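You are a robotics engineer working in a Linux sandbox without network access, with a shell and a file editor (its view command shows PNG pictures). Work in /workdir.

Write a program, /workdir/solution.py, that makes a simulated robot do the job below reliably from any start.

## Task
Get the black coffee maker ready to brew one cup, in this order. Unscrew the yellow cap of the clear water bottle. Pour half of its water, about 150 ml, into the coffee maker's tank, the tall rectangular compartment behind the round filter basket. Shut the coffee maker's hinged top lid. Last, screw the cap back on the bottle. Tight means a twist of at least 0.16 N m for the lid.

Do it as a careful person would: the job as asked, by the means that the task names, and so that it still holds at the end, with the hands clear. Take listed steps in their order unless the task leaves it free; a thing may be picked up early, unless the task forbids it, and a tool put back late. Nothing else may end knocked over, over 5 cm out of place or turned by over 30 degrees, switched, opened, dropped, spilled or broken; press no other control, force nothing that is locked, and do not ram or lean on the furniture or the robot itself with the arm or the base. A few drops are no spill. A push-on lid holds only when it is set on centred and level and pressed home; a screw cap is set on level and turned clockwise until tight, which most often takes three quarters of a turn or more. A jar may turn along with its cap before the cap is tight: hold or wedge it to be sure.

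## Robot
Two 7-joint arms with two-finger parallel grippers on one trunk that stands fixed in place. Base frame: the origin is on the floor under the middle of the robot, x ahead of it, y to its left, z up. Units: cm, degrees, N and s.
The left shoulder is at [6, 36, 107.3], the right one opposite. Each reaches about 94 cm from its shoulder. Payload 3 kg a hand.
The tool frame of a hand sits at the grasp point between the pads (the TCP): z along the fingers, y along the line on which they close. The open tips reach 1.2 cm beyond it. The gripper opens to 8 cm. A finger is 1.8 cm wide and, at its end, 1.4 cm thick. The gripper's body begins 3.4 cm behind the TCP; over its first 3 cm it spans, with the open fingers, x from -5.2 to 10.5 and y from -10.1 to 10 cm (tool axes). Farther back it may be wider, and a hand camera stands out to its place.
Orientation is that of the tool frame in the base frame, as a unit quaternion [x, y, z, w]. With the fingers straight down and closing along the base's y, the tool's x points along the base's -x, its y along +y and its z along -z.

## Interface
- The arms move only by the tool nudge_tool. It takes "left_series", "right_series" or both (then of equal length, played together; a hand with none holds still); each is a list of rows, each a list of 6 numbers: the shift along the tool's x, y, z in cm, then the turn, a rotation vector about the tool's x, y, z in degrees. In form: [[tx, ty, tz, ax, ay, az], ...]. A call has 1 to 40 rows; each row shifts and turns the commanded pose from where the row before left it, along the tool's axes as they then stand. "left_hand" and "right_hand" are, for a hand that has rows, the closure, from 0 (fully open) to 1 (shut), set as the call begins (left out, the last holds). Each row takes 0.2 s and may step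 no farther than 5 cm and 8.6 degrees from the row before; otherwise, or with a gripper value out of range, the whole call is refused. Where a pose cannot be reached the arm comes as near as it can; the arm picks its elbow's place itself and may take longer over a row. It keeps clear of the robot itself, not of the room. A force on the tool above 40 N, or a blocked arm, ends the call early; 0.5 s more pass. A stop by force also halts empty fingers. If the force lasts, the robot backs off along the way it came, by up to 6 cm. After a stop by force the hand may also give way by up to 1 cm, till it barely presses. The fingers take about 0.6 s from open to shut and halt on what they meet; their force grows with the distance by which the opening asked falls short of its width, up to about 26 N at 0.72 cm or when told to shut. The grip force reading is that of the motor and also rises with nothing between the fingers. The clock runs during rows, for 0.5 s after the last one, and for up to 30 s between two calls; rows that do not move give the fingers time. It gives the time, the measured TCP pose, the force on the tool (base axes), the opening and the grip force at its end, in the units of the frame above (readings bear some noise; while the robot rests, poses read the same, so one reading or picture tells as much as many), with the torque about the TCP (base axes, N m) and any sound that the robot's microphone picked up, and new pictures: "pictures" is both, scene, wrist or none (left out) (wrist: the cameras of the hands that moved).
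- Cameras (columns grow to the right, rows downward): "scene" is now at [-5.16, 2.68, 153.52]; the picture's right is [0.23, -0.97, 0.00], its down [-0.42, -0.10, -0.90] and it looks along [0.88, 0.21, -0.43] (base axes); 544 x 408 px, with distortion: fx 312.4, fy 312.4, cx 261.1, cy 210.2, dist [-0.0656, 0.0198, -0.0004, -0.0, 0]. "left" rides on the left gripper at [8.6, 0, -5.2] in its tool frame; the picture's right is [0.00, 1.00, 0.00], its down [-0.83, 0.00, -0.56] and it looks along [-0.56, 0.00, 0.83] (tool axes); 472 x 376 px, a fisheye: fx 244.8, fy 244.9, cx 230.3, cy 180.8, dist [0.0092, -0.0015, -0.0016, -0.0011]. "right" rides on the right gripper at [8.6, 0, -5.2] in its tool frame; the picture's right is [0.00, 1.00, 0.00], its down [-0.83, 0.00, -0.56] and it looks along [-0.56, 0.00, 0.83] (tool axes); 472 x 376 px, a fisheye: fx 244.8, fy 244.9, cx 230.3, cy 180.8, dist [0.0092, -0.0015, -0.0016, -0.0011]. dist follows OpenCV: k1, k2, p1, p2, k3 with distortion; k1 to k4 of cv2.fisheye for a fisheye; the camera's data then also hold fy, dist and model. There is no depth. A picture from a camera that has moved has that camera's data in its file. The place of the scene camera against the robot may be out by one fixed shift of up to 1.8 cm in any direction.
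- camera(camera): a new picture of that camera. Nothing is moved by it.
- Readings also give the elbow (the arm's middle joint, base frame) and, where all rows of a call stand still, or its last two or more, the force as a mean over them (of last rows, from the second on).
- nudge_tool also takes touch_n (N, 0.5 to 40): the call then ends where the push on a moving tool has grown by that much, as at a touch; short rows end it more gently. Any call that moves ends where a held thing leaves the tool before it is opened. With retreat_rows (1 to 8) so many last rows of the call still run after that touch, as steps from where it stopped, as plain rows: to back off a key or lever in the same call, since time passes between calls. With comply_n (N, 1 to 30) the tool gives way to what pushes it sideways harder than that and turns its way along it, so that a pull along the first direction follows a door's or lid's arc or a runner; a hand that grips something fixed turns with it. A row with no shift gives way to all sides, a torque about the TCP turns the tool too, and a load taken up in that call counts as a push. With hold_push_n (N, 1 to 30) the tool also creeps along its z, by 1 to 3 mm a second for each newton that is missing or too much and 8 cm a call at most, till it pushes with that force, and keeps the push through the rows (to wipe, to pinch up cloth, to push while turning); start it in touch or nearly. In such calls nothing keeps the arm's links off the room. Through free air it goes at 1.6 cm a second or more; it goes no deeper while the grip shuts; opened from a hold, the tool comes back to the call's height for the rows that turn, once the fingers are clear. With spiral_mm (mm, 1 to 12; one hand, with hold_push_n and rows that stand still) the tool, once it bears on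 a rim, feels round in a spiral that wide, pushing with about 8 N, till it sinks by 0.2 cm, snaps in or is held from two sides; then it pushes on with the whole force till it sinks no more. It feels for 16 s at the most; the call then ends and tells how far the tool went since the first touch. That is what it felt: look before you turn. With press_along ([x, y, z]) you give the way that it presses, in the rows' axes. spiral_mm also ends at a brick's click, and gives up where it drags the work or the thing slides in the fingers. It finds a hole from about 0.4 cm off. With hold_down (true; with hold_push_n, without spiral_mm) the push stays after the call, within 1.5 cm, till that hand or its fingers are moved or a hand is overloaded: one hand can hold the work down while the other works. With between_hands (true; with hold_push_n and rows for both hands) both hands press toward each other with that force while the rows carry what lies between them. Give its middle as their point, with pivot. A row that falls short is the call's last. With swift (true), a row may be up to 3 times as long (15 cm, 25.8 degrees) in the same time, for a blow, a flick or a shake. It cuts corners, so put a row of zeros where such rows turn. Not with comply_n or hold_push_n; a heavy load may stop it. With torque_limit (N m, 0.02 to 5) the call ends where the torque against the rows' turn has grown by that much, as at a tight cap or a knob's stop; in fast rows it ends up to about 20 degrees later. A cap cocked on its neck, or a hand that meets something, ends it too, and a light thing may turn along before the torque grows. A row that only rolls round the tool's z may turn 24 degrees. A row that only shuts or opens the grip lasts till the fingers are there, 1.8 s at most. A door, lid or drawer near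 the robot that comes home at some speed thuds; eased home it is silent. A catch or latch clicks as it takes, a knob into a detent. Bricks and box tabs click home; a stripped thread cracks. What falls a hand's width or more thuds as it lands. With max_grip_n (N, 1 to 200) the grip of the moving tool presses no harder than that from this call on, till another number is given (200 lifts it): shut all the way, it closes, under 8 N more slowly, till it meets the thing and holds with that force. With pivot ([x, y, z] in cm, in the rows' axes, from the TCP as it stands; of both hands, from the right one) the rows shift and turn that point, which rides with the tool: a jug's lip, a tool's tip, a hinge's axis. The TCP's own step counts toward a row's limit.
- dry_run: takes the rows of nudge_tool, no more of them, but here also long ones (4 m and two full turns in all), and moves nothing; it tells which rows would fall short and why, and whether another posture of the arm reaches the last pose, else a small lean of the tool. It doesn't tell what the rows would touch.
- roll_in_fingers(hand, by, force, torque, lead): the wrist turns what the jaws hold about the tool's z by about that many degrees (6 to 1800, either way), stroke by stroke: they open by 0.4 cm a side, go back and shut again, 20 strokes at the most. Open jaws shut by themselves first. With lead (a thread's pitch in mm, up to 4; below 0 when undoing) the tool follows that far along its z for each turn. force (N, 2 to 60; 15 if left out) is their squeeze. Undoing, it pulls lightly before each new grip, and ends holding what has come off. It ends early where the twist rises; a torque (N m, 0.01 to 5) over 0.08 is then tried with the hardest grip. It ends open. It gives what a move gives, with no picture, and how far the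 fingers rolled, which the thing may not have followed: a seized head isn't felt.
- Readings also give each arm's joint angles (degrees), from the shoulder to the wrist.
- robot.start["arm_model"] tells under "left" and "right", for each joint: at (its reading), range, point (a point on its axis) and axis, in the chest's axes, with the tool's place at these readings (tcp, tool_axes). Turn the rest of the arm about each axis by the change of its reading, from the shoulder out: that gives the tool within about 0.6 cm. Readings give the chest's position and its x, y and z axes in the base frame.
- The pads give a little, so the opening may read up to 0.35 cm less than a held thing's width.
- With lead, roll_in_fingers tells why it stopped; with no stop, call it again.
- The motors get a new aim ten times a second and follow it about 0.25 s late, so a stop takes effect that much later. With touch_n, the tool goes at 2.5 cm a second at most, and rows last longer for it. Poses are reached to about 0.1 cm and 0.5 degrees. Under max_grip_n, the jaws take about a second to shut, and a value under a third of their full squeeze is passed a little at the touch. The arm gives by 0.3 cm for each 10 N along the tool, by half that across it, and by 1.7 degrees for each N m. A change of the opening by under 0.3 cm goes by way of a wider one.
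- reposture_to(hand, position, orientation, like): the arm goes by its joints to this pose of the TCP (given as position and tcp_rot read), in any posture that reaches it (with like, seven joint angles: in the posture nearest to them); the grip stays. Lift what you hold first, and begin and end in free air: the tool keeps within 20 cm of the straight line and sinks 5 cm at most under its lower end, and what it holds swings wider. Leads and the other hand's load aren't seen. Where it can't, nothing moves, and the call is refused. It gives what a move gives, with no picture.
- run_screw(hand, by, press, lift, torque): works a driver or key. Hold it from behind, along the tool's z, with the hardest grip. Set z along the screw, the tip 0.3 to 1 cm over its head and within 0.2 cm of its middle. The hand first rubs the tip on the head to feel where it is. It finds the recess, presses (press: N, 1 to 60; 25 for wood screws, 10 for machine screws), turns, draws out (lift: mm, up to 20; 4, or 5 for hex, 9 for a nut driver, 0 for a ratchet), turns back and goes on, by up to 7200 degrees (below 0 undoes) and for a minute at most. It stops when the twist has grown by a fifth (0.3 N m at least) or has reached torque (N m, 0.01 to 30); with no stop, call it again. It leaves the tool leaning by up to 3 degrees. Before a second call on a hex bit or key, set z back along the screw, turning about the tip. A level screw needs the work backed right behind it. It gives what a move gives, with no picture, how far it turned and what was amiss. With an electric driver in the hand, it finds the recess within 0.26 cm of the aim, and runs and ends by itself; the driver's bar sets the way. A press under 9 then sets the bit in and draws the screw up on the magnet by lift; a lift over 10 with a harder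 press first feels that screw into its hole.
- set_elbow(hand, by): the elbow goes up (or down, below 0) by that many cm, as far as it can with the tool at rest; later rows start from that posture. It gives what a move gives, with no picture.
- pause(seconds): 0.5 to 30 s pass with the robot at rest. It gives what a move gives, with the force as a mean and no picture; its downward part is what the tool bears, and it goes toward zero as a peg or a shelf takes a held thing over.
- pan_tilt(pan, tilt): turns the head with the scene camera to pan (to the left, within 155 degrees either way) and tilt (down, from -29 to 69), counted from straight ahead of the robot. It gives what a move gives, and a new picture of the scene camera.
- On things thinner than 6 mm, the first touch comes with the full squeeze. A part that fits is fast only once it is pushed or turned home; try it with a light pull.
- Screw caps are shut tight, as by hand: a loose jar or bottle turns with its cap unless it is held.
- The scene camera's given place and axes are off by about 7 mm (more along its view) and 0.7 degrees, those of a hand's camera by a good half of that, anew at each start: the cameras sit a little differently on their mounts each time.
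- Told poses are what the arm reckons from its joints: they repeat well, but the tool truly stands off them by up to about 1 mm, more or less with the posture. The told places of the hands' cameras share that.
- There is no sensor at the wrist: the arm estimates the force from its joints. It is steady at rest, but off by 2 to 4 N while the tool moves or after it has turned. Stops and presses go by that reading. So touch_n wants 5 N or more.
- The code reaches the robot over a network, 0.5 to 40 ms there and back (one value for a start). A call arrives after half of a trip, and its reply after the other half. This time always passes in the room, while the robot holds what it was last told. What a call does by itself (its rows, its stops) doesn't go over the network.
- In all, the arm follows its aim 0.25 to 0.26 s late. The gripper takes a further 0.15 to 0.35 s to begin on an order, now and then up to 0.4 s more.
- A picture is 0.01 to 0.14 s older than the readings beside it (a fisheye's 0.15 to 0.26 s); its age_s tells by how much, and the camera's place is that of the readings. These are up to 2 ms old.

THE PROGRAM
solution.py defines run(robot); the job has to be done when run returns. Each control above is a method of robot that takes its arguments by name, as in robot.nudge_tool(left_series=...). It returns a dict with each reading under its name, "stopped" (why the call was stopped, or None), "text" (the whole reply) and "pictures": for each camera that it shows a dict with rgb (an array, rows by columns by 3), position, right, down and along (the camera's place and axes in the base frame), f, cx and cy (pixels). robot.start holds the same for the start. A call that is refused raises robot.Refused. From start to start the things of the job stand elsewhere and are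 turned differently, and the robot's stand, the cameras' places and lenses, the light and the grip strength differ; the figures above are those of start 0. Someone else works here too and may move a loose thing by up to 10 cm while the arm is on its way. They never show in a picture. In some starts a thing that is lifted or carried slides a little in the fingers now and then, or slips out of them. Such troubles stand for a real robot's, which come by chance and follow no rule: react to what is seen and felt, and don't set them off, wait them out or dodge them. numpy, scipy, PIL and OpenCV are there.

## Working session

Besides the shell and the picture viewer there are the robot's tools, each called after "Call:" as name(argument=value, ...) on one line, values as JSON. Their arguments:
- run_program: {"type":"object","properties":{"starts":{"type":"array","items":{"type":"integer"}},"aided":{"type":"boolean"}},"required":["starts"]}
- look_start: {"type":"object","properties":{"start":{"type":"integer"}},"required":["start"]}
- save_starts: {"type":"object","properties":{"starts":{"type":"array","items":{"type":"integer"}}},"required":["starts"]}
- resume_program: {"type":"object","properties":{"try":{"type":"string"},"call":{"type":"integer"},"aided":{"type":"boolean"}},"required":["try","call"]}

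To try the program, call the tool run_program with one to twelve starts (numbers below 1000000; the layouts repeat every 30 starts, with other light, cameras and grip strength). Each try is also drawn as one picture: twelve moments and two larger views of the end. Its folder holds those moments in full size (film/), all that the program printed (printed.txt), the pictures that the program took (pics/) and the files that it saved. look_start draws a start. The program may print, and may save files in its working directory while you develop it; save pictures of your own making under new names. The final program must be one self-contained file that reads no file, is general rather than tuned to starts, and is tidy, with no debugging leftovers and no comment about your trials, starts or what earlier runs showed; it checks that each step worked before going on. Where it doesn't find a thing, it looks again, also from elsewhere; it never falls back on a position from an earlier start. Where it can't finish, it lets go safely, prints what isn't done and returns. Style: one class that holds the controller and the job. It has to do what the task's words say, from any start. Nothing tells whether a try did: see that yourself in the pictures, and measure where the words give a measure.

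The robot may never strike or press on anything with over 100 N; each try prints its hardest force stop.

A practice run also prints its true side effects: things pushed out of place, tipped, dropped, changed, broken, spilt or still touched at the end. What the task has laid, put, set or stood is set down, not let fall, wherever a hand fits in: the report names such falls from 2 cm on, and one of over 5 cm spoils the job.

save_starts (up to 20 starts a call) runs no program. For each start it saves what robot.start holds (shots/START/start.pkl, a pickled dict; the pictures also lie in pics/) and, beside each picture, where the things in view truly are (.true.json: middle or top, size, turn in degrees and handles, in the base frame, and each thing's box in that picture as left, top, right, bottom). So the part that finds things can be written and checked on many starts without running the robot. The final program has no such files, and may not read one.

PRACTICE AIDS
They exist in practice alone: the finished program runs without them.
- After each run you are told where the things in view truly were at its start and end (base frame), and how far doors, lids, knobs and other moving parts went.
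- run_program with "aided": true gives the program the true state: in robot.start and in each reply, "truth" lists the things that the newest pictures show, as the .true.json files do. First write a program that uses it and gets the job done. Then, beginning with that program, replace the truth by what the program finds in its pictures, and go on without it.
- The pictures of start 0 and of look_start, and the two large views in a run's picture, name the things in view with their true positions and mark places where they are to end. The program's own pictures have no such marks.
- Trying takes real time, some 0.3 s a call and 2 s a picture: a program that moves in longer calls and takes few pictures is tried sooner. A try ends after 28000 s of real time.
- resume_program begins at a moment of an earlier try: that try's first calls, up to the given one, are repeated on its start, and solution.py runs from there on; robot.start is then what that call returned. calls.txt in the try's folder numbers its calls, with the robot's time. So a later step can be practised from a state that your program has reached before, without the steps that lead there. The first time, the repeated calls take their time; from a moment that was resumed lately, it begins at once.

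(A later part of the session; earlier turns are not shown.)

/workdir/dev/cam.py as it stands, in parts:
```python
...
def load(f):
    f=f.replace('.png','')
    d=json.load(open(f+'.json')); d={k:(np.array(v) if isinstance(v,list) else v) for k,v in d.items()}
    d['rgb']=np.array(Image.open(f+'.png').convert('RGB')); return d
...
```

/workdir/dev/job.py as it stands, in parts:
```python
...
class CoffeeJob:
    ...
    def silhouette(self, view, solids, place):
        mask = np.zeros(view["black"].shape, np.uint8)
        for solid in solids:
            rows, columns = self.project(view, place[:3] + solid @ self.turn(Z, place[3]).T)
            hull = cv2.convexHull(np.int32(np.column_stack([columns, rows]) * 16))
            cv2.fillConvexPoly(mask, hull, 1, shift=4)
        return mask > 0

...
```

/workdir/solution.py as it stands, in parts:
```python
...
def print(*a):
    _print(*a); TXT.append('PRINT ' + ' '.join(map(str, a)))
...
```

Call:
run_program(starts=[151,152,156,158,159,163], aided=true)

```text
start 151: the program ran to its end; ended at 341 s after 135 calls; force stops 0; side effects: none; picture: runs/015_start151/film.png
truly, at the start (base frame, cm): water bottle middle [78.8, -22.0, 102.0], turned 112.0 degrees; coffee maker middle [70.9, 12.0, 106.6], turned -90.0 degrees; coffee maker lid middle [71.1, 21.7, 130.0], turned to 100.0 degrees (shut 0.0, open 100.0)
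truly, at the end (base frame, cm): water bottle middle [78.9, -21.8, 102.0], turned 112.0 degrees; coffee maker middle [70.9, 12.0, 106.6], turned -90.0 degrees; coffee maker lid middle [71.1, 12.0, 122.7], turned to -0.0 degrees (shut 0.0, open 100.0); lid middle [78.9, -21.8, 112.4], turned 104.0 degrees; coffee pot middle [65.4, 10.0, 102.7], turned -125.0 degrees
truly, parts that move: coffee maker lid turns from 0 (shut) to 100 (open) degrees: 100 at the start, -0 to 100 on the way, -0 at the end; coffee maker switch turns from 0 (shut) to 16 (open) degrees: 0 at the start, 0 to 0 on the way, 0 at the end
MODE seatfail
The water line shows about 151 ml poured.
FAULT
Setback: seatfail

start 152: the program ran to its end; ended at 438 s after 158 calls; force stops 0; side effects: none; picture: runs/015_start152/film.png
truly, at the start (base frame, cm): water bottle middle [85.2, -24.8, 102.0], turned 81.0 degrees; coffee maker middle [70.9, 2.0, 106.6], turned -90.0 degrees; coffee maker lid middle [71.1, 11.7, 130.0], turned to 100.0 degrees (shut 0.0, open 100.0)
truly, at the end (base frame, cm): water bottle middle [85.2, -24.8, 102.0], turned 77.0 degrees; coffee maker middle [70.9, 2.0, 106.6], turned -90.0 degrees; coffee maker lid middle [71.1, 2.0, 122.7], turned to -0.0 degrees (shut 0.0, open 100.0); lid middle [85.2, -24.8, 112.4], turned 69.0 degrees; coffee maker plug middle [91.0, -12.1, 93.5], turned -89.0 degrees; coffee maker cord middle [84.8, -8.8, 93.1]; coffee pot middle [65.4, -0.1, 102.7], turned -125.0 degrees
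truly, parts that move: coffee maker lid turns from 0 (shut) to 100 (open) degrees: 100 at the start, -0 to 100 on the way, -0 at the end; coffee maker switch turns from 0 (shut) to 16 (open) degrees: 0 at the start, 0 to 0 on the way, -0 at the end
MODE redo
The water line shows about 144 ml poured.
FAULT
Setback: the cap has not run down its thread and come tight

start 156: the program ran to its end; ended at 290 s after 100 calls; force stops 0; side effects: none; picture: runs/015_start156/film.png
truly, at the start (base frame, cm): water bottle middle [69.7, -15.5, 102.0], turned 36.0 degrees; coffee maker middle [65.9, 12.0, 106.6], turned -90.0 degrees; coffee maker lid middle [66.1, 21.7, 130.0], turned to 100.0 degrees (shut 0.0, open 100.0)
truly, at the end (base frame, cm): water bottle middle [69.7, -15.6, 102.0], turned 32.0 degrees; coffee maker middle [65.9, 12.0, 106.6], turned -90.0 degrees; coffee maker lid middle [66.1, 12.0, 122.7], turned to -0.0 degrees (shut 0.0, open 100.0); lid middle [69.7, -15.6, 112.4], turned -153.0 degrees; coffee pot middle [60.4, 9.9, 102.7], turned -125.0 degrees; coffee maker plug middle [86.0, -2.1, 93.5], turned -89.0 degrees
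truly, parts that move: coffee maker lid turns from 0 (shut) to 100 (open) degrees: 100 at the start, -0 to 100 on the way, -0 at the end; coffee maker switch turns from 0 (shut) to 16 (open) degrees: 0 at the start, 0 to 0 on the way, 0 at the end
MODE nudge
FAULT
The water line shows about 141 ml poured.

start 158: the program ran to its end; ended at 300 s after 103 calls; force stops 0; side effects: none; picture: runs/015_start158/film.png
truly, at the start (base frame, cm): water bottle middle [60.8, -21.9, 102.0], turned 44.0 degrees; coffee maker middle [70.9, 7.0, 106.6], turned -90.0 degrees; coffee maker lid middle [71.1, 16.7, 130.0], turned to 100.0 degrees (shut 0.0, open 100.0); lid middle [60.8, -21.9, 112.4], turned 44.0 degrees
truly, at the end (base frame, cm): water bottle middle [60.8, -21.8, 102.0], turned 45.0 degrees; coffee maker middle [70.9, 7.0, 106.6], turned -90.0 degrees; coffee maker lid middle [71.1, 7.0, 122.7], turned to -0.0 degrees (shut 0.0, open 100.0); lid middle [60.8, -21.8, 112.4], turned -140.0 degrees; coffee pot middle [65.4, 5.0, 102.7], turned -125.0 degrees
truly, parts that move: coffee maker lid turns from 0 (shut) to 100 (open) degrees: 100 at the start, -0 to 100 on the way, -0 at the end; coffee maker switch turns from 0 (shut) to 16 (open) degrees: 0 at the start, 0 to 0 on the way, 0 at the end
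MODE dropb
FAULT
Setback: left the tool
The water line shows about 149 ml poured.

start 159: the program ran to its end; ended at 356 s after 147 calls; force stops 0; side effects: none; picture: runs/015_start159/film.png
truly, at the start (base frame, cm): water bottle middle [64.2, -25.2, 102.0], turned 108.0 degrees; coffee maker middle [70.9, 12.0, 106.6], turned -90.0 degrees; coffee maker lid middle [71.1, 21.7, 130.0], turned to 100.0 degrees (shut 0.0, open 100.0); lid middle [64.2, -25.2, 112.4], turned 108.0 degrees
truly, at the end (base frame, cm): water bottle middle [58.0, -8.3, 102.0], turned 118.0 degrees; coffee maker middle [70.9, 12.0, 106.6], turned -90.0 degrees; coffee maker lid middle [71.1, 12.0, 122.7], turned to -0.0 degrees (shut 0.0, open 100.0); lid middle [58.0, -8.3, 112.4], turned 106.0 degrees; coffee pot middle [65.4, 9.9, 102.7], turned -125.0 degrees; coffee maker switch middle [57.8, 11.9, 93.6], turned to 0.0 degrees (shut 0.0, open 16.0); coffee maker cord middle [84.8, 1.2, 93.1]
truly, parts that move: coffee maker lid turns from 0 (shut) to 100 (open) degrees: 100 at the start, -0 to 100 on the way, -0 at the end; coffee maker switch turns from 0 (shut) to 16 (open) degrees: 0 at the start, 0 to 0 on the way, 0 at the end
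MODE stuck
The water line shows about 151 ml poured.
FAULT
Setback: stuck
Setback: stuck
Setback: stuck
Setback: stuck
Setback: stuck
Setback: stuck
Setback: stuck
Not done: let go, put bottle back

start 163: the program ran to its end; ended at 299 s after 114 calls; force stops 0; side effects: none; picture: runs/015_start163/film.png
truly, at the start (base frame, cm): water bottle middle [80.5, -13.7, 102.0], turned -68.0 degrees; coffee maker middle [70.9, 7.0, 106.6], turned -90.0 degrees; coffee maker lid middle [71.1, 16.7, 130.0], turned to 100.0 degrees (shut 0.0, open 100.0)
truly, at the end (base frame, cm): water bottle middle [80.6, -14.1, 102.0], turned -63.0 degrees; coffee maker middle [70.9, 7.0, 106.6], turned -90.0 degrees; coffee maker lid middle [71.1, 7.0, 122.7], turned to -0.0 degrees (shut 0.0, open 100.0); lid middle [80.6, -14.1, 112.4], turned -80.0 degrees; coffee maker plug middle [91.0, -7.1, 93.5], turned -89.0 degrees; coffee maker cord middle [84.8, -3.8, 93.1]; coffee pot middle [65.4, 4.9, 102.7], turned -125.0 degrees
truly, parts that move: coffee maker lid turns from 0 (shut) to 100 (open) degrees: 100 at the start, -0 to 100 on the way, -0 at the end; coffee maker switch turns from 0 (shut) to 16 (open) degrees: 0 at the start, 0 to 0 on the way, 0 at the end
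MODE dropb_open
FAULT
Setback: left the tool
The water line shows about 142 ml poured.
```

```bash
cd /workdir; cp dev/job.py solution.py; python3 -m pyflakes solution.py 2>&1 | head; python3 -c "import ast;t=ast.parse(open('solution.py').read());print([type(n).__name__+':'+getattr(n,'name','') for n in t.body])"; grep -nE "DEV|truth|open\(|pickle|print\(|TODO" solution.py; wc -l solution.py; awk 'length>101' solution.py; grep -n "#" solution.py; python3 - <<'E'
import re
s=open('solution.py').read()
for n in re.findall(r'def (\w+)',s)+re.findall(r'^    ([A-Z_]+) =',s,re.M):
    if len(re.findall(r'\b'+n+r'\b',s))<2: print('unused',n)
E
```

```text
python3.13: No module named pyflakes
['Expr:', 'Import:', 'Import:', 'Import:', 'ImportFrom:', 'ImportFrom:', 'Assign:', 'ClassDef:CoffeeJob', 'FunctionDef:run']
806:            print(f"The water line shows about {poured:.0f} ml poured.")
936:                print(f"Setback: {trouble}")
940:            print("Not done:", ", ".join(step.__name__.replace("_", " ") for step in steps))
944 solution.py
            return np.mean([(2 * view["black"][self.silhouette(view, solids, place)] - 1).sum() / area
19:    FINGERTIP = 1.3         # the TCP's height over a surface that the fingertips have touched
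21:    # The bottle: heights above its foot.
29:    # Yellow cylinders, as (height of the middle, length): the cap, the neck's ring, and both.
34:    # The coffee maker's frame: origin on the counter under its middle, x to its back.
40:    LEAN = 10.0             # of the bottle toward the left shoulder, to bring the cap within reach
41:    CAP_ROLL = -85          # of the left hand at the work spot, to clear the pot's handle
43:    POUR_TILT = 91.2        # leaves about half of the water in the bottle
49:        self.mount = {}         # each hand camera's offset from its given place, in tool axes
50:        self.machine = None     # x, y, z of the counter, yaw
51:        self.bottle = None      # the bottle's foot, where it was last seen or stood
52:        self.home = None        # the foot and the hand's yaw where the bottle was first taken
53:        self.hold = None        # how the bottle sits in the right hand
54:        self.edge = None        # where a standing bottle's label edge shows in the right camera
58:    # ------------------------------------------------------------------ geometry
88:    # ------------------------------------------------------------------ motion
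145:    # ------------------------------------------------------------------ vision
204:        # Edges of a flank, as (distance from the pad's face, tool z); white is on their right.
359:    # ------------------------------------------------------------------ finding things
402:    # ------------------------------------------------------------------ the bottle
459:            # The edge is above the camera: the nearer the bottle stands, the higher it shows.
500:            return self.RING[0] - self.GRIP_HEIGHT      # it hangs by its neck
560:    # ------------------------------------------------------------------ the cap
701:            # Once the fingertips have felt the counter's height, one view tells the cap's place.
754:    # ------------------------------------------------------------------ the steps of the job
835:                    # A bottle that has moved in the fingers may be tilted more than the hand.
875:            self.unscrew_cap()      # it sits loose or crooked: begin afresh
unused __init__
```

```bash
cd /workdir; python3 - <<'E'
s=open('dev/job.py').read()
s=s.replace('''            return np.mean([(2 * view["black"][self.silhouette(view, solids, place)] - 1).sum() / area
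                            for view, area in zip(views, areas)]) - 0.002 * abs(place[3])
''','''            votes = [(2 * view["black"][self.silhouette(view, solids, place)] - 1).sum()
                     for view in views]
            return np.divide(votes, areas).mean() - 0.002 * abs(place[3])
''')
open('dev/job.py','w').write(s)
E
cp dev/job.py solution.py; awk 'length>101' solution.py; python3 -c "import solution"; rm -rf __pycache__
```

```text
(no output)
```

Call:
run_program(starts=[20,21,22,23,24,25,26,27,28,29])

```text
start 20: the program ran to its end; ended at 322 s after 120 calls; force stops 1, the hardest at 40 N; side effects: none; picture: runs/016_start20/film.png
truly, at the start (base frame, cm): water bottle middle [57.1, -14.2, 102.0], turned 87.0 degrees; coffee maker middle [65.9, 7.0, 106.6], turned -90.0 degrees; coffee maker lid middle [66.1, 16.7, 130.0], turned to 100.0 degrees (shut 0.0, open 100.0); lid middle [57.1, -14.2, 112.4], turned 87.0 degrees
truly, at the end (base frame, cm): water bottle middle [57.2, -14.3, 102.0], turned 93.0 degrees; coffee maker middle [65.9, 7.0, 106.6], turned -90.0 degrees; coffee maker lid middle [66.1, 7.0, 122.7], turned to -0.0 degrees (shut 0.0, open 100.0); lid middle [57.2, -14.3, 112.4], turned -95.0 degrees; coffee pot middle [60.4, 4.9, 102.7], turned -125.0 degrees
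truly, parts that move: coffee maker lid turns from 0 (shut) to 100 (open) degrees: 100 at the start, -0 to 100 on the way, -0 at the end; coffee maker switch turns from 0 (shut) to 16 (open) degrees: 0 at the start, 0 to 0 on the way, 0 at the end
The water line shows about 152 ml poured.
Setback: stopped in row 1 (left hand): the force on the tool passed its limit at 40 N (the readings are from after the stop); the commanded pose is now the measured one

start 21: the program ran to its end; ended at 279 s after 97 calls; force stops 0; side effects: none; picture: runs/016_start21/film.png
truly, at the start (base frame, cm): water bottle middle [65.4, -18.2, 102.0], turned -159.0 degrees; coffee maker middle [70.9, 7.0, 106.6], turned -90.0 degrees; coffee maker lid middle [71.1, 16.7, 130.0], turned to 100.0 degrees (shut 0.0, open 100.0); lid middle [65.4, -18.2, 112.4], turned -159.0 degrees
truly, at the end (base frame, cm): water bottle middle [65.7, -18.2, 102.0], turned -153.0 degrees; coffee maker middle [70.9, 7.0, 106.6], turned -90.0 degrees; coffee maker lid middle [71.1, 7.0, 122.7], turned to -0.0 degrees (shut 0.0, open 100.0); lid middle [65.7, -18.2, 112.4], turned -159.0 degrees; coffee pot middle [65.4, 4.9, 102.7], turned -125.0 degrees
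truly, parts that move: coffee maker lid turns from 0 (shut) to 100 (open) degrees: 100 at the start, -0 to 100 on the way, -0 at the end; coffee maker switch turns from 0 (shut) to 16 (open) degrees: 0 at the start, 0 to 0 on the way, 0 at the end
The water line shows about 156 ml poured.

start 22: the program ran to its end; ended at 252 s after 86 calls; force stops 0; side effects: none; picture: runs/016_start22/film.png
truly, at the start (base frame, cm): water bottle middle [87.3, -24.9, 102.0], turned 169.0 degrees; coffee maker middle [70.9, 7.0, 106.6], turned -90.0 degrees; coffee maker lid middle [71.1, 16.7, 130.0], turned to 100.0 degrees (shut 0.0, open 100.0)
truly, at the end (base frame, cm): water bottle middle [87.2, -25.0, 102.0], turned 168.0 degrees; coffee maker middle [70.9, 7.0, 106.6], turned -90.0 degrees; coffee maker lid middle [71.1, 7.0, 122.7], turned to -0.0 degrees (shut 0.0, open 100.0); lid middle [87.2, -25.0, 112.4], turned 165.0 degrees; coffee pot middle [65.4, 5.0, 102.7], turned -125.0 degrees; coffee maker plug middle [91.0, -7.0, 93.5], turned -89.0 degrees
truly, parts that move: coffee maker lid turns from 0 (shut) to 100 (open) degrees: 100 at the start, -0 to 100 on the way, -0 at the end; coffee maker switch turns from 0 (shut) to 16 (open) degrees: 0 at the start, 0 to 0 on the way, 0 at the end
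The water line shows about 152 ml poured.

start 23: the program ran to its end; ended at 21 s after 16 calls; force stops 0; side effects: none; picture: runs/016_start23/film.png
truly, at the start (base frame, cm): water bottle middle [95.9, -27.6, 102.0], turned 87.0 degrees; coffee maker middle [75.9, 7.0, 106.6], turned -90.0 degrees; coffee maker lid middle [76.1, 16.7, 130.0], turned to 100.0 degrees (shut 0.0, open 100.0)
truly, at the end (base frame, cm): water bottle middle [95.9, -27.6, 102.0], turned 87.0 degrees; coffee maker middle [75.9, 7.0, 106.6], turned -90.0 degrees; coffee maker lid middle [76.1, 16.7, 130.0], turned to 100.0 degrees (shut 0.0, open 100.0); lid middle [95.9, -27.6, 112.4], turned 87.0 degrees; coffee pot middle [70.4, 5.0, 102.7], turned -125.0 degrees
truly, parts that move: coffee maker lid turns from 0 (shut) to 100 (open) degrees: 100 at the start, 100 to 100 on the way, 100 at the end
Setback: the right hand fell short of its way
Setback: the right hand fell short of its way
Setback: the right hand fell short of its way
Setback: the right hand fell short of its way
Setback: the right hand fell short of its way
Not done: unscrew cap, pour half, shut lid, screw cap on, put bottle back

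start 24: the program ran to its end; ended at 270 s after 89 calls; force stops 0; side effects: none; picture: runs/016_start24/film.png
truly, at the start (base frame, cm): water bottle middle [86.8, -27.6, 102.0], turned 152.0 degrees; coffee maker middle [75.9, 7.0, 106.6], turned -90.0 degrees; coffee maker lid middle [76.1, 16.7, 130.0], turned to 100.0 degrees (shut 0.0, open 100.0)
truly, at the end (base frame, cm): water bottle middle [86.7, -27.7, 102.0], turned 152.0 degrees; coffee maker middle [75.9, 7.0, 106.6], turned -90.0 degrees; coffee maker lid middle [76.1, 7.0, 122.7], turned to -0.0 degrees (shut 0.0, open 100.0); lid middle [86.7, -27.7, 112.4], turned 147.0 degrees; coffee pot middle [70.4, 5.0, 102.7], turned -125.0 degrees
truly, parts that move: coffee maker lid turns from 0 (shut) to 100 (open) degrees: 100 at the start, -0 to 100 on the way, -0 at the end; coffee maker switch turns from 0 (shut) to 16 (open) degrees: 0 at the start, 0 to 0 on the way, 0 at the end
The water line shows about 157 ml poured.

start 25: the program ran to its end; ended at 274 s after 92 calls; force stops 0; side effects: none; picture: runs/016_start25/film.png
truly, at the start (base frame, cm): water bottle middle [58.9, -32.2, 102.0], turned 17.0 degrees; coffee maker middle [70.9, 2.0, 106.6], turned -90.0 degrees; coffee maker lid middle [71.1, 11.7, 130.0], turned to 100.0 degrees (shut 0.0, open 100.0)
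truly, at the end (base frame, cm): water bottle middle [58.9, -32.2, 102.0], turned 15.0 degrees; coffee maker middle [70.9, 2.0, 106.6], turned -90.0 degrees; coffee maker lid middle [71.1, 2.0, 122.7], turned to -0.0 degrees (shut 0.0, open 100.0); lid middle [58.9, -32.2, 112.4], turned 10.0 degrees; coffee pot middle [65.4, 0.0, 102.7], turned -125.0 degrees
truly, parts that move: coffee maker lid turns from 0 (shut) to 100 (open) degrees: 100 at the start, -0 to 100 on the way, -0 at the end; coffee maker switch turns from 0 (shut) to 16 (open) degrees: 0 at the start, 0 to 0 on the way, 0 at the end
The water line shows about 164 ml poured.

start 26: the program ran to its end; ended at 253 s after 93 calls; force stops 0; side effects: none; picture: runs/016_start26/film.png
truly, at the start (base frame, cm): water bottle middle [52.1, -17.7, 102.0], turned 128.0 degrees; coffee maker middle [65.9, 7.0, 106.6], turned -90.0 degrees; coffee maker lid middle [66.1, 16.7, 130.0], turned to 100.0 degrees (shut 0.0, open 100.0); lid middle [52.1, -17.7, 112.4], turned 128.0 degrees
truly, at the end (base frame, cm): water bottle middle [51.9, -17.5, 102.0], turned 122.0 degrees; coffee maker middle [65.9, 7.0, 106.6], turned -90.0 degrees; coffee maker lid middle [66.1, 7.0, 122.7], turned to -0.0 degrees (shut 0.0, open 100.0); lid middle [51.9, -17.5, 112.4], turned 125.0 degrees; coffee pot middle [60.4, 4.9, 102.7], turned -125.0 degrees
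truly, parts that move: coffee maker lid turns from 0 (shut) to 100 (open) degrees: 100 at the start, -0 to 100 on the way, -0 at the end; coffee maker switch turns from 0 (shut) to 16 (open) degrees: 0 at the start, 0 to 0 on the way, -0 at the end
The water line shows about 147 ml poured.

start 27: the program ran to its end; ended at 266 s after 93 calls; force stops 0; side effects: none; picture: runs/016_start27/film.png
truly, at the start (base frame, cm): water bottle middle [73.9, -37.7, 102.0], turned -15.0 degrees; coffee maker middle [75.9, 2.0, 106.6], turned -90.0 degrees; coffee maker lid middle [76.1, 11.7, 130.0], turned to 100.0 degrees (shut 0.0, open 100.0)
truly, at the end (base frame, cm): water bottle middle [73.9, -37.8, 102.0], turned -19.0 degrees; coffee maker middle [75.9, 2.0, 106.6], turned -90.0 degrees; coffee maker lid middle [76.1, 2.0, 122.7], turned to -0.0 degrees (shut 0.0, open 100.0); lid middle [73.9, -37.8, 112.4], turned -24.0 degrees; coffee pot middle [70.4, 0.0, 102.7], turned -125.0 degrees
truly, parts that move: coffee maker lid turns from 0 (shut) to 100 (open) degrees: 100 at the start, -0 to 100 on the way, -0 at the end; coffee maker switch turns from 0 (shut) to 16 (open) degrees: 0 at the start, 0 to 0 on the way, 0 at the end
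The water line shows about 143 ml poured.

start 28: the program ran to its end; ended at 279 s after 98 calls; force stops 0; side effects: none; picture: runs/016_start28/film.png
truly, at the start (base frame, cm): water bottle middle [74.5, -26.5, 102.0], turned 46.0 degrees; coffee maker middle [75.9, 7.0, 106.6], turned -90.0 degrees; coffee maker lid middle [76.1, 16.7, 130.0], turned to 100.0 degrees (shut 0.0, open 100.0)
truly, at the end (base frame, cm): water bottle middle [74.5, -26.6, 102.0], turned 48.0 degrees; coffee maker middle [75.9, 7.0, 106.6], turned -90.0 degrees; coffee maker lid middle [76.1, 7.0, 122.7], turned to -0.0 degrees (shut 0.0, open 100.0); lid middle [74.5, -26.6, 112.4], turned 43.0 degrees; coffee pot middle [70.4, 4.9, 102.7], turned -125.0 degrees
truly, parts that move: coffee maker lid turns from 0 (shut) to 100 (open) degrees: 100 at the start, -0 to 100 on the way, -0 at the end; coffee maker switch turns from 0 (shut) to 16 (open) degrees: 0 at the start, 0 to 0 on the way, 0 at the end
The water line shows about 159 ml poured.

start 29: the program ran to its end; ended at 252 s after 86 calls; force stops 0; side effects: none; picture: runs/016_start29/film.png
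truly, at the start (base frame, cm): water bottle middle [87.6, -14.7, 102.0], turned 135.0 degrees; coffee maker middle [70.9, 7.0, 106.6], turned -90.0 degrees; coffee maker lid middle [71.1, 16.7, 130.0], turned to 100.0 degrees (shut 0.0, open 100.0)
truly, at the end (base frame, cm): water bottle middle [87.3, -14.7, 102.0], turned 137.0 degrees; coffee maker middle [70.9, 7.0, 106.6], turned -90.0 degrees; coffee maker lid middle [71.1, 7.0, 122.7], turned to -0.0 degrees (shut 0.0, open 100.0); lid middle [87.3, -14.7, 112.4], turned 131.0 degrees; coffee maker plug middle [91.0, -7.0, 93.5], turned -89.0 degrees; coffee maker cord middle [84.8, -3.8, 93.1]; coffee pot middle [65.4, 5.0, 102.7], turned -125.0 degrees
truly, parts that move: coffee maker lid turns from 0 (shut) to 100 (open) degrees: 100 at the start, -0 to 100 on the way, -0 at the end; coffee maker switch turns from 0 (shut) to 16 (open) degrees: 0 at the start, 0 to 0 on the way, 0 at the end
The water line shows about 163 ml poured.
```

View /workdir/runs/016_start23/film.png

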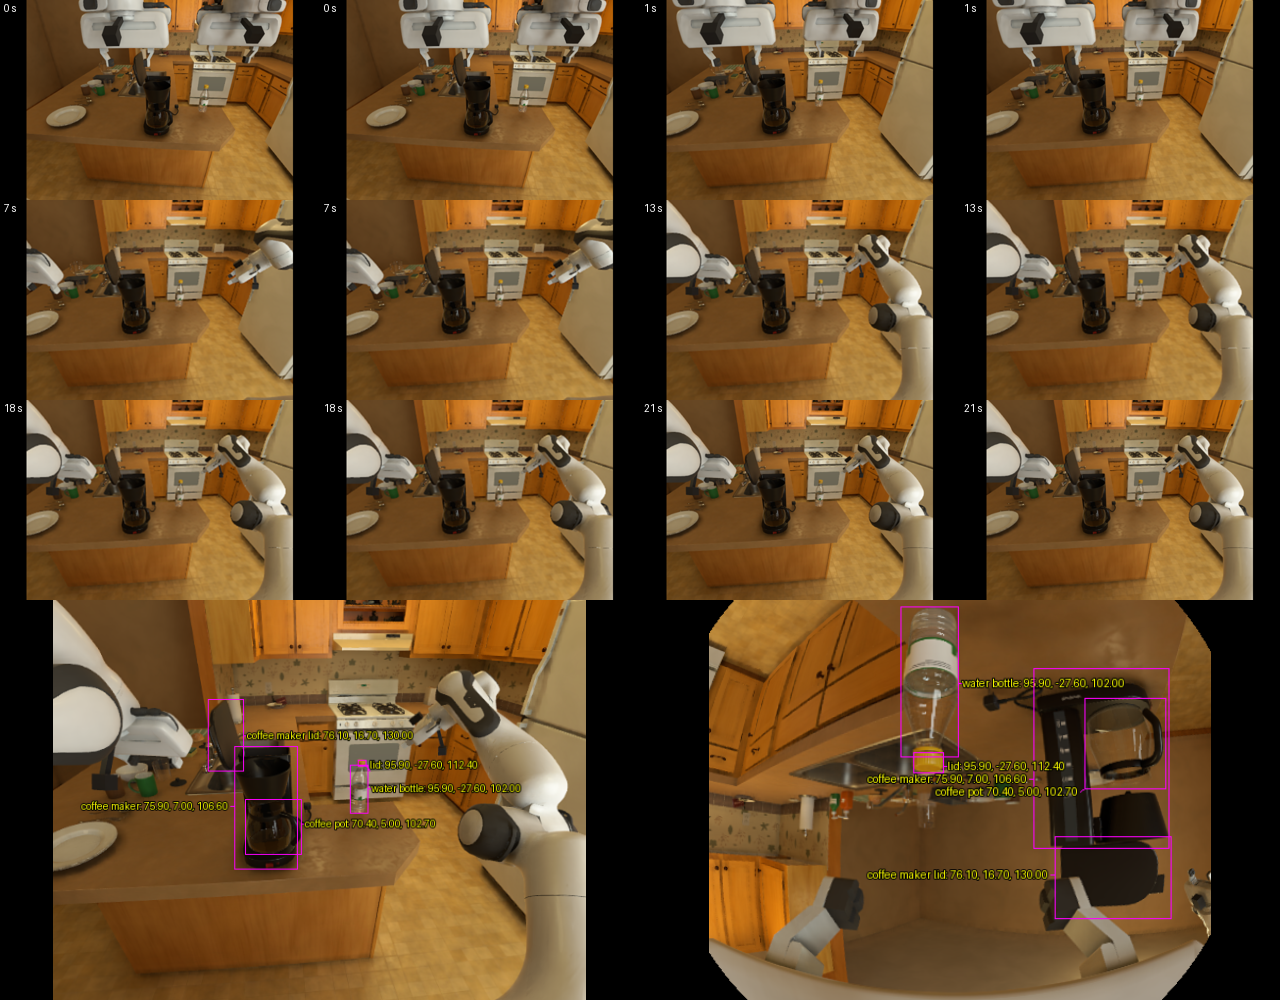

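View /workdir/runs/016_start20/film.png

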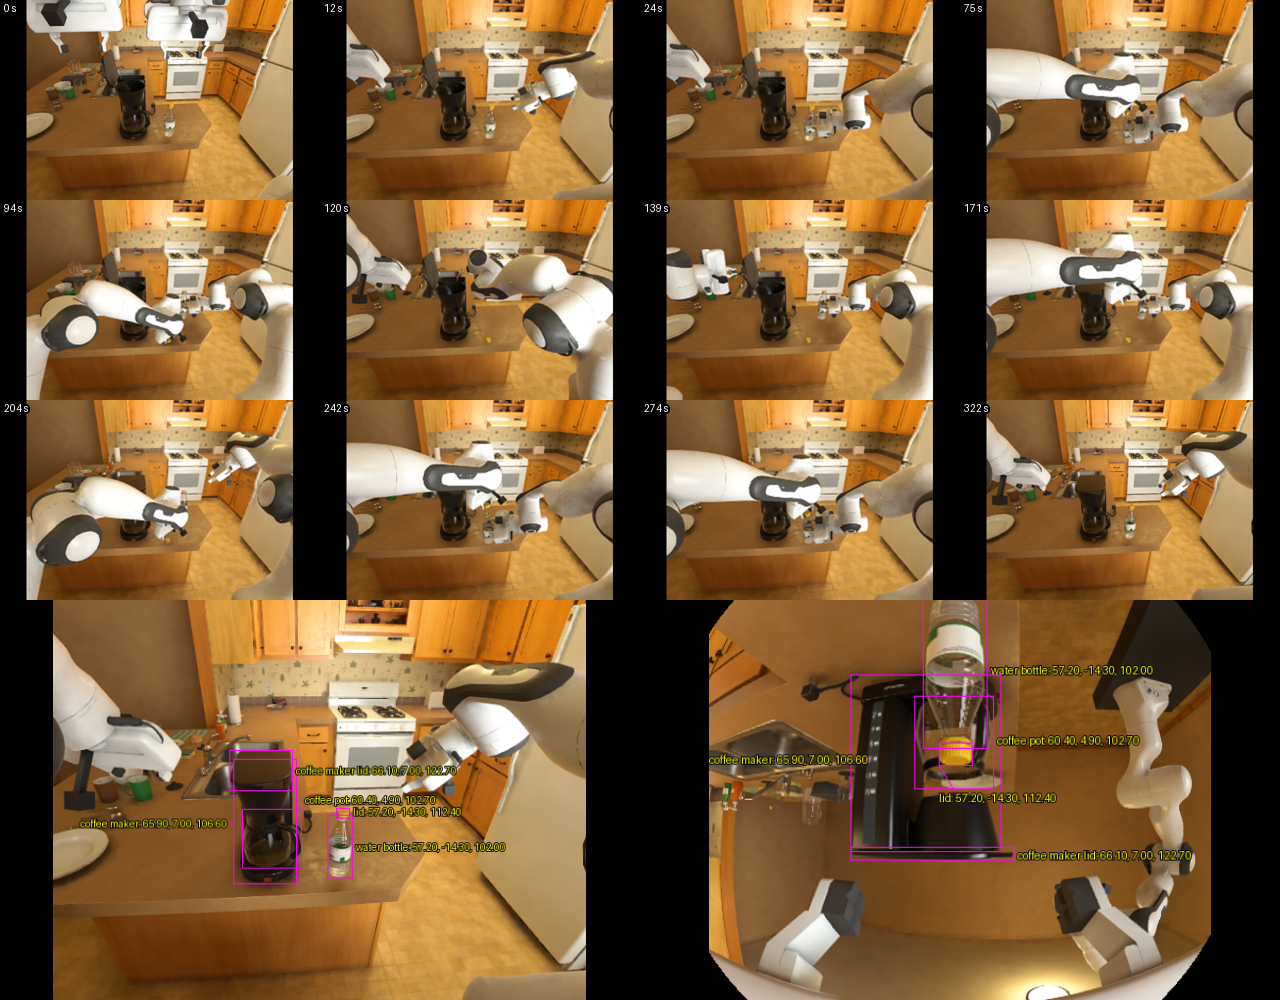

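```bash
cd /workdir; cut -c1-300 runs/016_start23/calls.txt; echo; cut -c1-260 runs/016_start20/calls.txt | sed -n 45,100p; ls runs/016_start20/pics | grep png | tr '\n' ' '; cat dev/kin.py
```

```text
1 1.4 s pan_tilt
2 3.2 s nudge_tool
3 6.7 s reposture_to
4 7.9 s nudge_tool
5 7.9 s camera
6 8.4 s camera
7 11.3 s nudge_tool
8 13.0 s nudge_tool
9 14.1 s nudge_tool
10 15.3 s nudge_tool
11 16.1 s nudge_tool
12 17.3 s nudge_tool
13 18.2 s nudge_tool
14 19.4 s nudge_tool
15 20.2 s nudge_tool
16 21.4 s nudge_tool

45 139.4 s nudge_tool
46 144.7 s nudge_tool
47 151.1 s nudge_tool
48 153.1 s nudge_tool
49 155.4 s nudge_tool
50 158.8 s nudge_tool
51 158.8 s camera
52 161.3 s nudge_tool
53 162.7 s nudge_tool
54 165.7 s nudge_tool
55 165.7 s camera
56 166.6 s nudge_tool
57 167.8 s nudge_tool
58 167.9 s camera
59 169.2 s nudge_tool
60 171.4 s nudge_tool
61 171.4 s camera
62 171.4 s camera
63 172.2 s nudge_tool
64 174.4 s nudge_tool
65 175.2 s nudge_tool
66 177.3 s nudge_tool
67 179.4 s nudge_tool
68 181.3 s nudge_tool
69 182.9 s nudge_tool
70 184.8 s nudge_tool
71 188.6 s nudge_tool
72 188.6 s camera
73 189.3 s nudge_tool
74 191.5 s nudge_tool
75 193.6 s nudge_tool
76 195.8 s nudge_tool
77 197.9 s nudge_tool
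78 201.3 s nudge_tool
79 201.3 s camera
80 203.9 s nudge_tool
81 205.4 s nudge_tool
82 208.1 s nudge_tool
83 208.1 s camera
84 209.1 s nudge_tool
85 211.4 s nudge_tool
86 212.7 s nudge_tool
87 214.9 s nudge_tool
88 216.0 s nudge_tool
89 221.1 s nudge_tool
90 222.6 s nudge_tool
91 224.8 s nudge_tool
92 226.3 s nudge_tool
93 230.5 s nudge_tool
94 231.8 s nudge_tool
95 234.1 s nudge_tool
96 237.9 s nudge_tool
97 241.6 s nudge_tool
98 243.7 s nudge_tool
99 248.3 s nudge_tool
100 250.2 s nudge_tool
000_left.png 000_right.png 000_scene.png 001_scene.png 005_right.png 006_left.png 007_right.png 008_right.png 009_right.png 011_right.png 012_right.png 013_right.png 015_right.png 016_right.png 017_right.png 024_left.png 025_left.png 030_left.png 032_right.png 033_right.png 044_left.png 046_right.png 047_right.png 049_left.png 050_right.png 053_right.png 054_right.png 058_left.png 065_left.png 067_left.png 068_left.png 072_left.png 075_left.png 079_left.png 080_right.png 090_left.png 091_right.png 095_right.png 097_right.png 099_left.png 100_left.png 104_left.png 107_left.png 110_right.png 111_right.png 112_right.png 113_right.png 114_right.png 116_right.png 119_left.png 120_left.png 137_left.png 138_left.png 140_left.png 141_right.png 142_right.png 146_right.png 148_right.png import pickle, numpy as np
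from scipy.spatial.transform import Rotation as Ro
D=pickle.load(open('/workdir/shots/0/start.pkl','rb'))
CH=np.array([0,0,107.3])
def rot(ax,a):
    ax=np.array(ax,float); return Ro.from_rotvec(ax/np.linalg.norm(ax)*np.radians(a)).as_matrix()
def rod(ax,a):
    K=np.array([[0,-ax[2],ax[1]],[ax[2],0,-ax[0]],[-ax[1],ax[0],0]]); a=np.radians(a)
    return np.eye(3)+np.sin(a)*K+(1-np.cos(a))*K@K
class Arm:
    def __init__(s,h):
        m=D['arm_model'][h]; s.at=np.array(m['at']); s.rg=np.array(m['range']); s.pt=np.array(m['point'])+CH
        s.ax=np.array(m['axis']); s.ax/=np.linalg.norm(s.ax,axis=1)[:,None]; s.tcp=np.array(m['tcp'])+CH; s.R=np.array(m['tool_axes']).T
    def fk(s,q):
        R=np.eye(3); t=np.zeros(3); P=[];A=[]
        for i in range(7):
            p=R@s.pt[i]+t; a=R@s.ax[i]; P.append(p);A.append(a)
            Q=rod(a,q[i]-s.at[i]); R=Q@R; t=Q@(t-p)+p
        return R@s.tcp+t,R@s.R,np.array(P),np.array(A)
    def ik(s,p,R,q0,it=100,center=0.0):
        q=np.array(q0,float)
        mid=s.rg.mean(1); half=(s.rg[:,1]-s.rg[:,0])/2
        for k in range(it):
            pp,RR,P,A=s.fk(q)
            e=np.r_[(p-pp)/20,Ro.from_matrix(R@RR.T).as_rotvec()]
            if np.linalg.norm(e)<1e-4 and (center==0 or k>20): break
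            J=np.vstack([np.cross(A,pp-P).T/20,A.T])
            Ji=J.T@np.linalg.inv(J@J.T+1e-3*np.eye(6))
            dq=Ji@e
            if center and k<it-10 and k<20:
                g=-center*((q-mid)/half)**3
                dq+=g-Ji@J@g
            dq*=min(1,0.3/max(1e-9,np.abs(dq).max()))
            q=np.clip(q+np.degrees(dq),s.rg[:,0],s.rg[:,1])
        return q,np.linalg.norm(e[:3])*20+np.degrees(np.linalg.norm(e[3:]))/5
    def margin(s,q): return np.minimum(q-s.rg[:,0],s.rg[:,1]-q)
def frame(z,x):
    z=np.array(z,float); z/=np.linalg.norm(z); x=np.array(x,float); x=x-z*(x@z); x/=np.linalg.norm(x)
    return np.c_[x,np.cross(z,x),z]
def track(arm,q,poses,center=0.02):
    out=[]
    for p1,R1 in poses:
        p0,R0,_,_=arm.fk(q); rv=Ro.from_matrix(R1@R0.T).as_rotvec()
        n=int(max(np.linalg.norm(p1-p0)/4,np.degrees(np.linalg.norm(rv))/8,1))+1
        we=0;wm=999
        for i in range(1,n+1):
            q,e=arm.ik(p0+(p1-p0)*i/n,Ro.from_rotvec(rv*i/n).as_matrix()@R0,q,it=40,center=center)
            we=max(we,e); wm=min(wm,arm.margin(q).min())
        P=arm.fk(q)[2]
        print(np.round(p1),'q',np.round(q),'err %.2f margin %.0f'%(we,wm),'elbow',np.round(P[3]),'wrist',np.round(P[5]))
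    return q
if __name__=='__main__':
    np.set_printoptions(suppress=True,linewidth=200)
    r=Arm('right'); l=Arm('left')
    def side(yaw,pitch,up=1):
        z=[np.cos(np.radians(yaw))*np.cos(np.radians(pitch)),np.sin(np.radians(yaw))*np.cos(np.radians(pitch)),-np.sin(np.radians(pitch))]
        return frame(z,[0,0,up])
    for up in (1,-1):
      for pitch in (0,20):
        print('up',up,'pitch',pitch)
        for b in [(55,-9),(58,-30),(86,-16),(83,-6),(85,-28)]:
            yaw=np.degrees(np.arctan2(b[1]+36,b[0]-6))+10
            best=None
            for k in range(15):
                q0=np.random.uniform(r.rg[:,0],r.rg[:,1])
                q,e=r.ik(np.array([*b,103.]),side(yaw,pitch,up),q0,center=0.1)
                if e<0.05:
                    for _ in range(5): q,e=r.ik(np.array([*b,103.]),side(yaw,pitch,up),q,center=0.1)
                    P=r.fk(q)[2]
                    if P[3][2]>107 and (best is None or r.margin(q).min()>best[0]): best=(r.margin(q).min(),q,P)
            print(b,round(yaw),None if best is None else (round(best[0]),np.round(best[1]),np.round(best[2][3]),np.round(best[2][5])))
```

```bash
cd /workdir/runs/016_start20; sed -n 1,46p calls.txt | tr '\n' ';'; echo; cat pics/058_left.json; echo; python3 - <<'E'
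import json,glob,cv2,numpy as np
fs=sorted(glob.glob('pics/*_left.png'))
ims=[]
for f in fs:
    n=int(f[5:8])
    if 44<=n<=104:
        try: j=json.load(open(f[:-3]+'json')); print(f,np.round(j['position'],1),np.round(j['along'],2))
        except Exception as e: print(f,e)
        im=cv2.imread(f); cv2.putText(im,f[5:8],(5,20),0,0.7,(0,255,255),2); ims.append(im)
while len(ims)%4: ims.append(ims[0]*0)
cv2.imwrite('/tmp/m.png',np.vstack([np.hstack(ims[i:i+4]) for i in range(0,len(ims),4)]))
E
```

```text
1 1.4 s pan_tilt;2 3.1 s nudge_tool;3 6.9 s reposture_to;4 8.1 s nudge_tool;5 8.1 s camera;6 8.9 s camera;7 10.9 s nudge_tool;8 12.4 s nudge_tool;9 13.9 s nudge_tool;10 15.3 s nudge_tool;11 18.0 s nudge_tool;12 20.2 s nudge_tool;13 21.7 s nudge_tool;14 24.1 s nudge_tool;15 25.4 s nudge_tool;16 27.7 s nudge_tool;17 31.4 s nudge_tool;18 32.2 s set_elbow;19 33.4 s nudge_tool;20 37.1 s nudge_tool;21 39.2 s nudge_tool;22 75.0 s roll_in_fingers;23 76.7 s nudge_tool;24 77.5 s nudge_tool;25 79.2 s nudge_tool;26 83.4 s nudge_tool;27 84.3 s nudge_tool;28 86.6 s nudge_tool;29 88.8 s nudge_tool;30 92.4 s nudge_tool;31 94.1 s nudge_tool;32 95.7 s nudge_tool;33 97.6 s nudge_tool;34 101.3 s nudge_tool;35 102.9 s nudge_tool;36 107.3 s nudge_tool;37 107.3 s camera;38 111.9 s nudge_tool;39 120.4 s nudge_tool;40 125.2 s nudge_tool;41 129.3 s nudge_tool;42 131.7 s nudge_tool;43 133.9 s nudge_tool;44 135.0 s nudge_tool;45 139.4 s nudge_tool;46 144.7 s nudge_tool;
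{"position": [28.69, 28.19, 133.14], "right": [0.2774, 0.9607, -0.0025], "down": [0.3867, -0.1093, 0.9158], "along": [0.8795, -0.255, -0.4019], "f": 244.8, "cx": 230.3, "cy": 180.8, "fy": 244.9, "dist": [0.0092, -0.0015, -0.0016, -0.0011], "model": "fisheye", "age_s": 0.196}
pics/044_left.png [ 28.7  28.1 133.5] [ 0.88 -0.25 -0.41]
pics/049_left.png [ 28.7  28.1 133.5] [ 0.88 -0.25 -0.41]
pics/058_left.png [ 28.7  28.2 133.1] [ 0.88 -0.26 -0.4 ]
pics/065_left.png [ 28.9  28.3 133.3] [ 0.88 -0.26 -0.41]
pics/067_left.png [ 42.1 -14.4 125.8] [ 0.53  0.25 -0.81]
pics/068_left.png [ 45.7 -18.7 102.2] [ 0.44  0.35 -0.82]
pics/072_left.png [ 45.7 -18.6  97.7] [ 0.44  0.35 -0.83]
pics/075_left.png [ 45.8 -18.3  97.7] [ 0.44  0.35 -0.83]
pics/079_left.png [ 42.1 -14.4 125.9] [ 0.54  0.25 -0.81]
pics/090_left.png [ 28.7  28.2 133.3] [ 0.88 -0.26 -0.4 ]
pics/099_left.png [ 42.1 -14.4 126. ] [ 0.54  0.25 -0.81]
pics/100_left.png [ 45.6 -18.4 102.2] [ 0.44  0.35 -0.83]
pics/104_left.png [ 45.4 -18.1  97.7] [ 0.44  0.35 -0.83]
```

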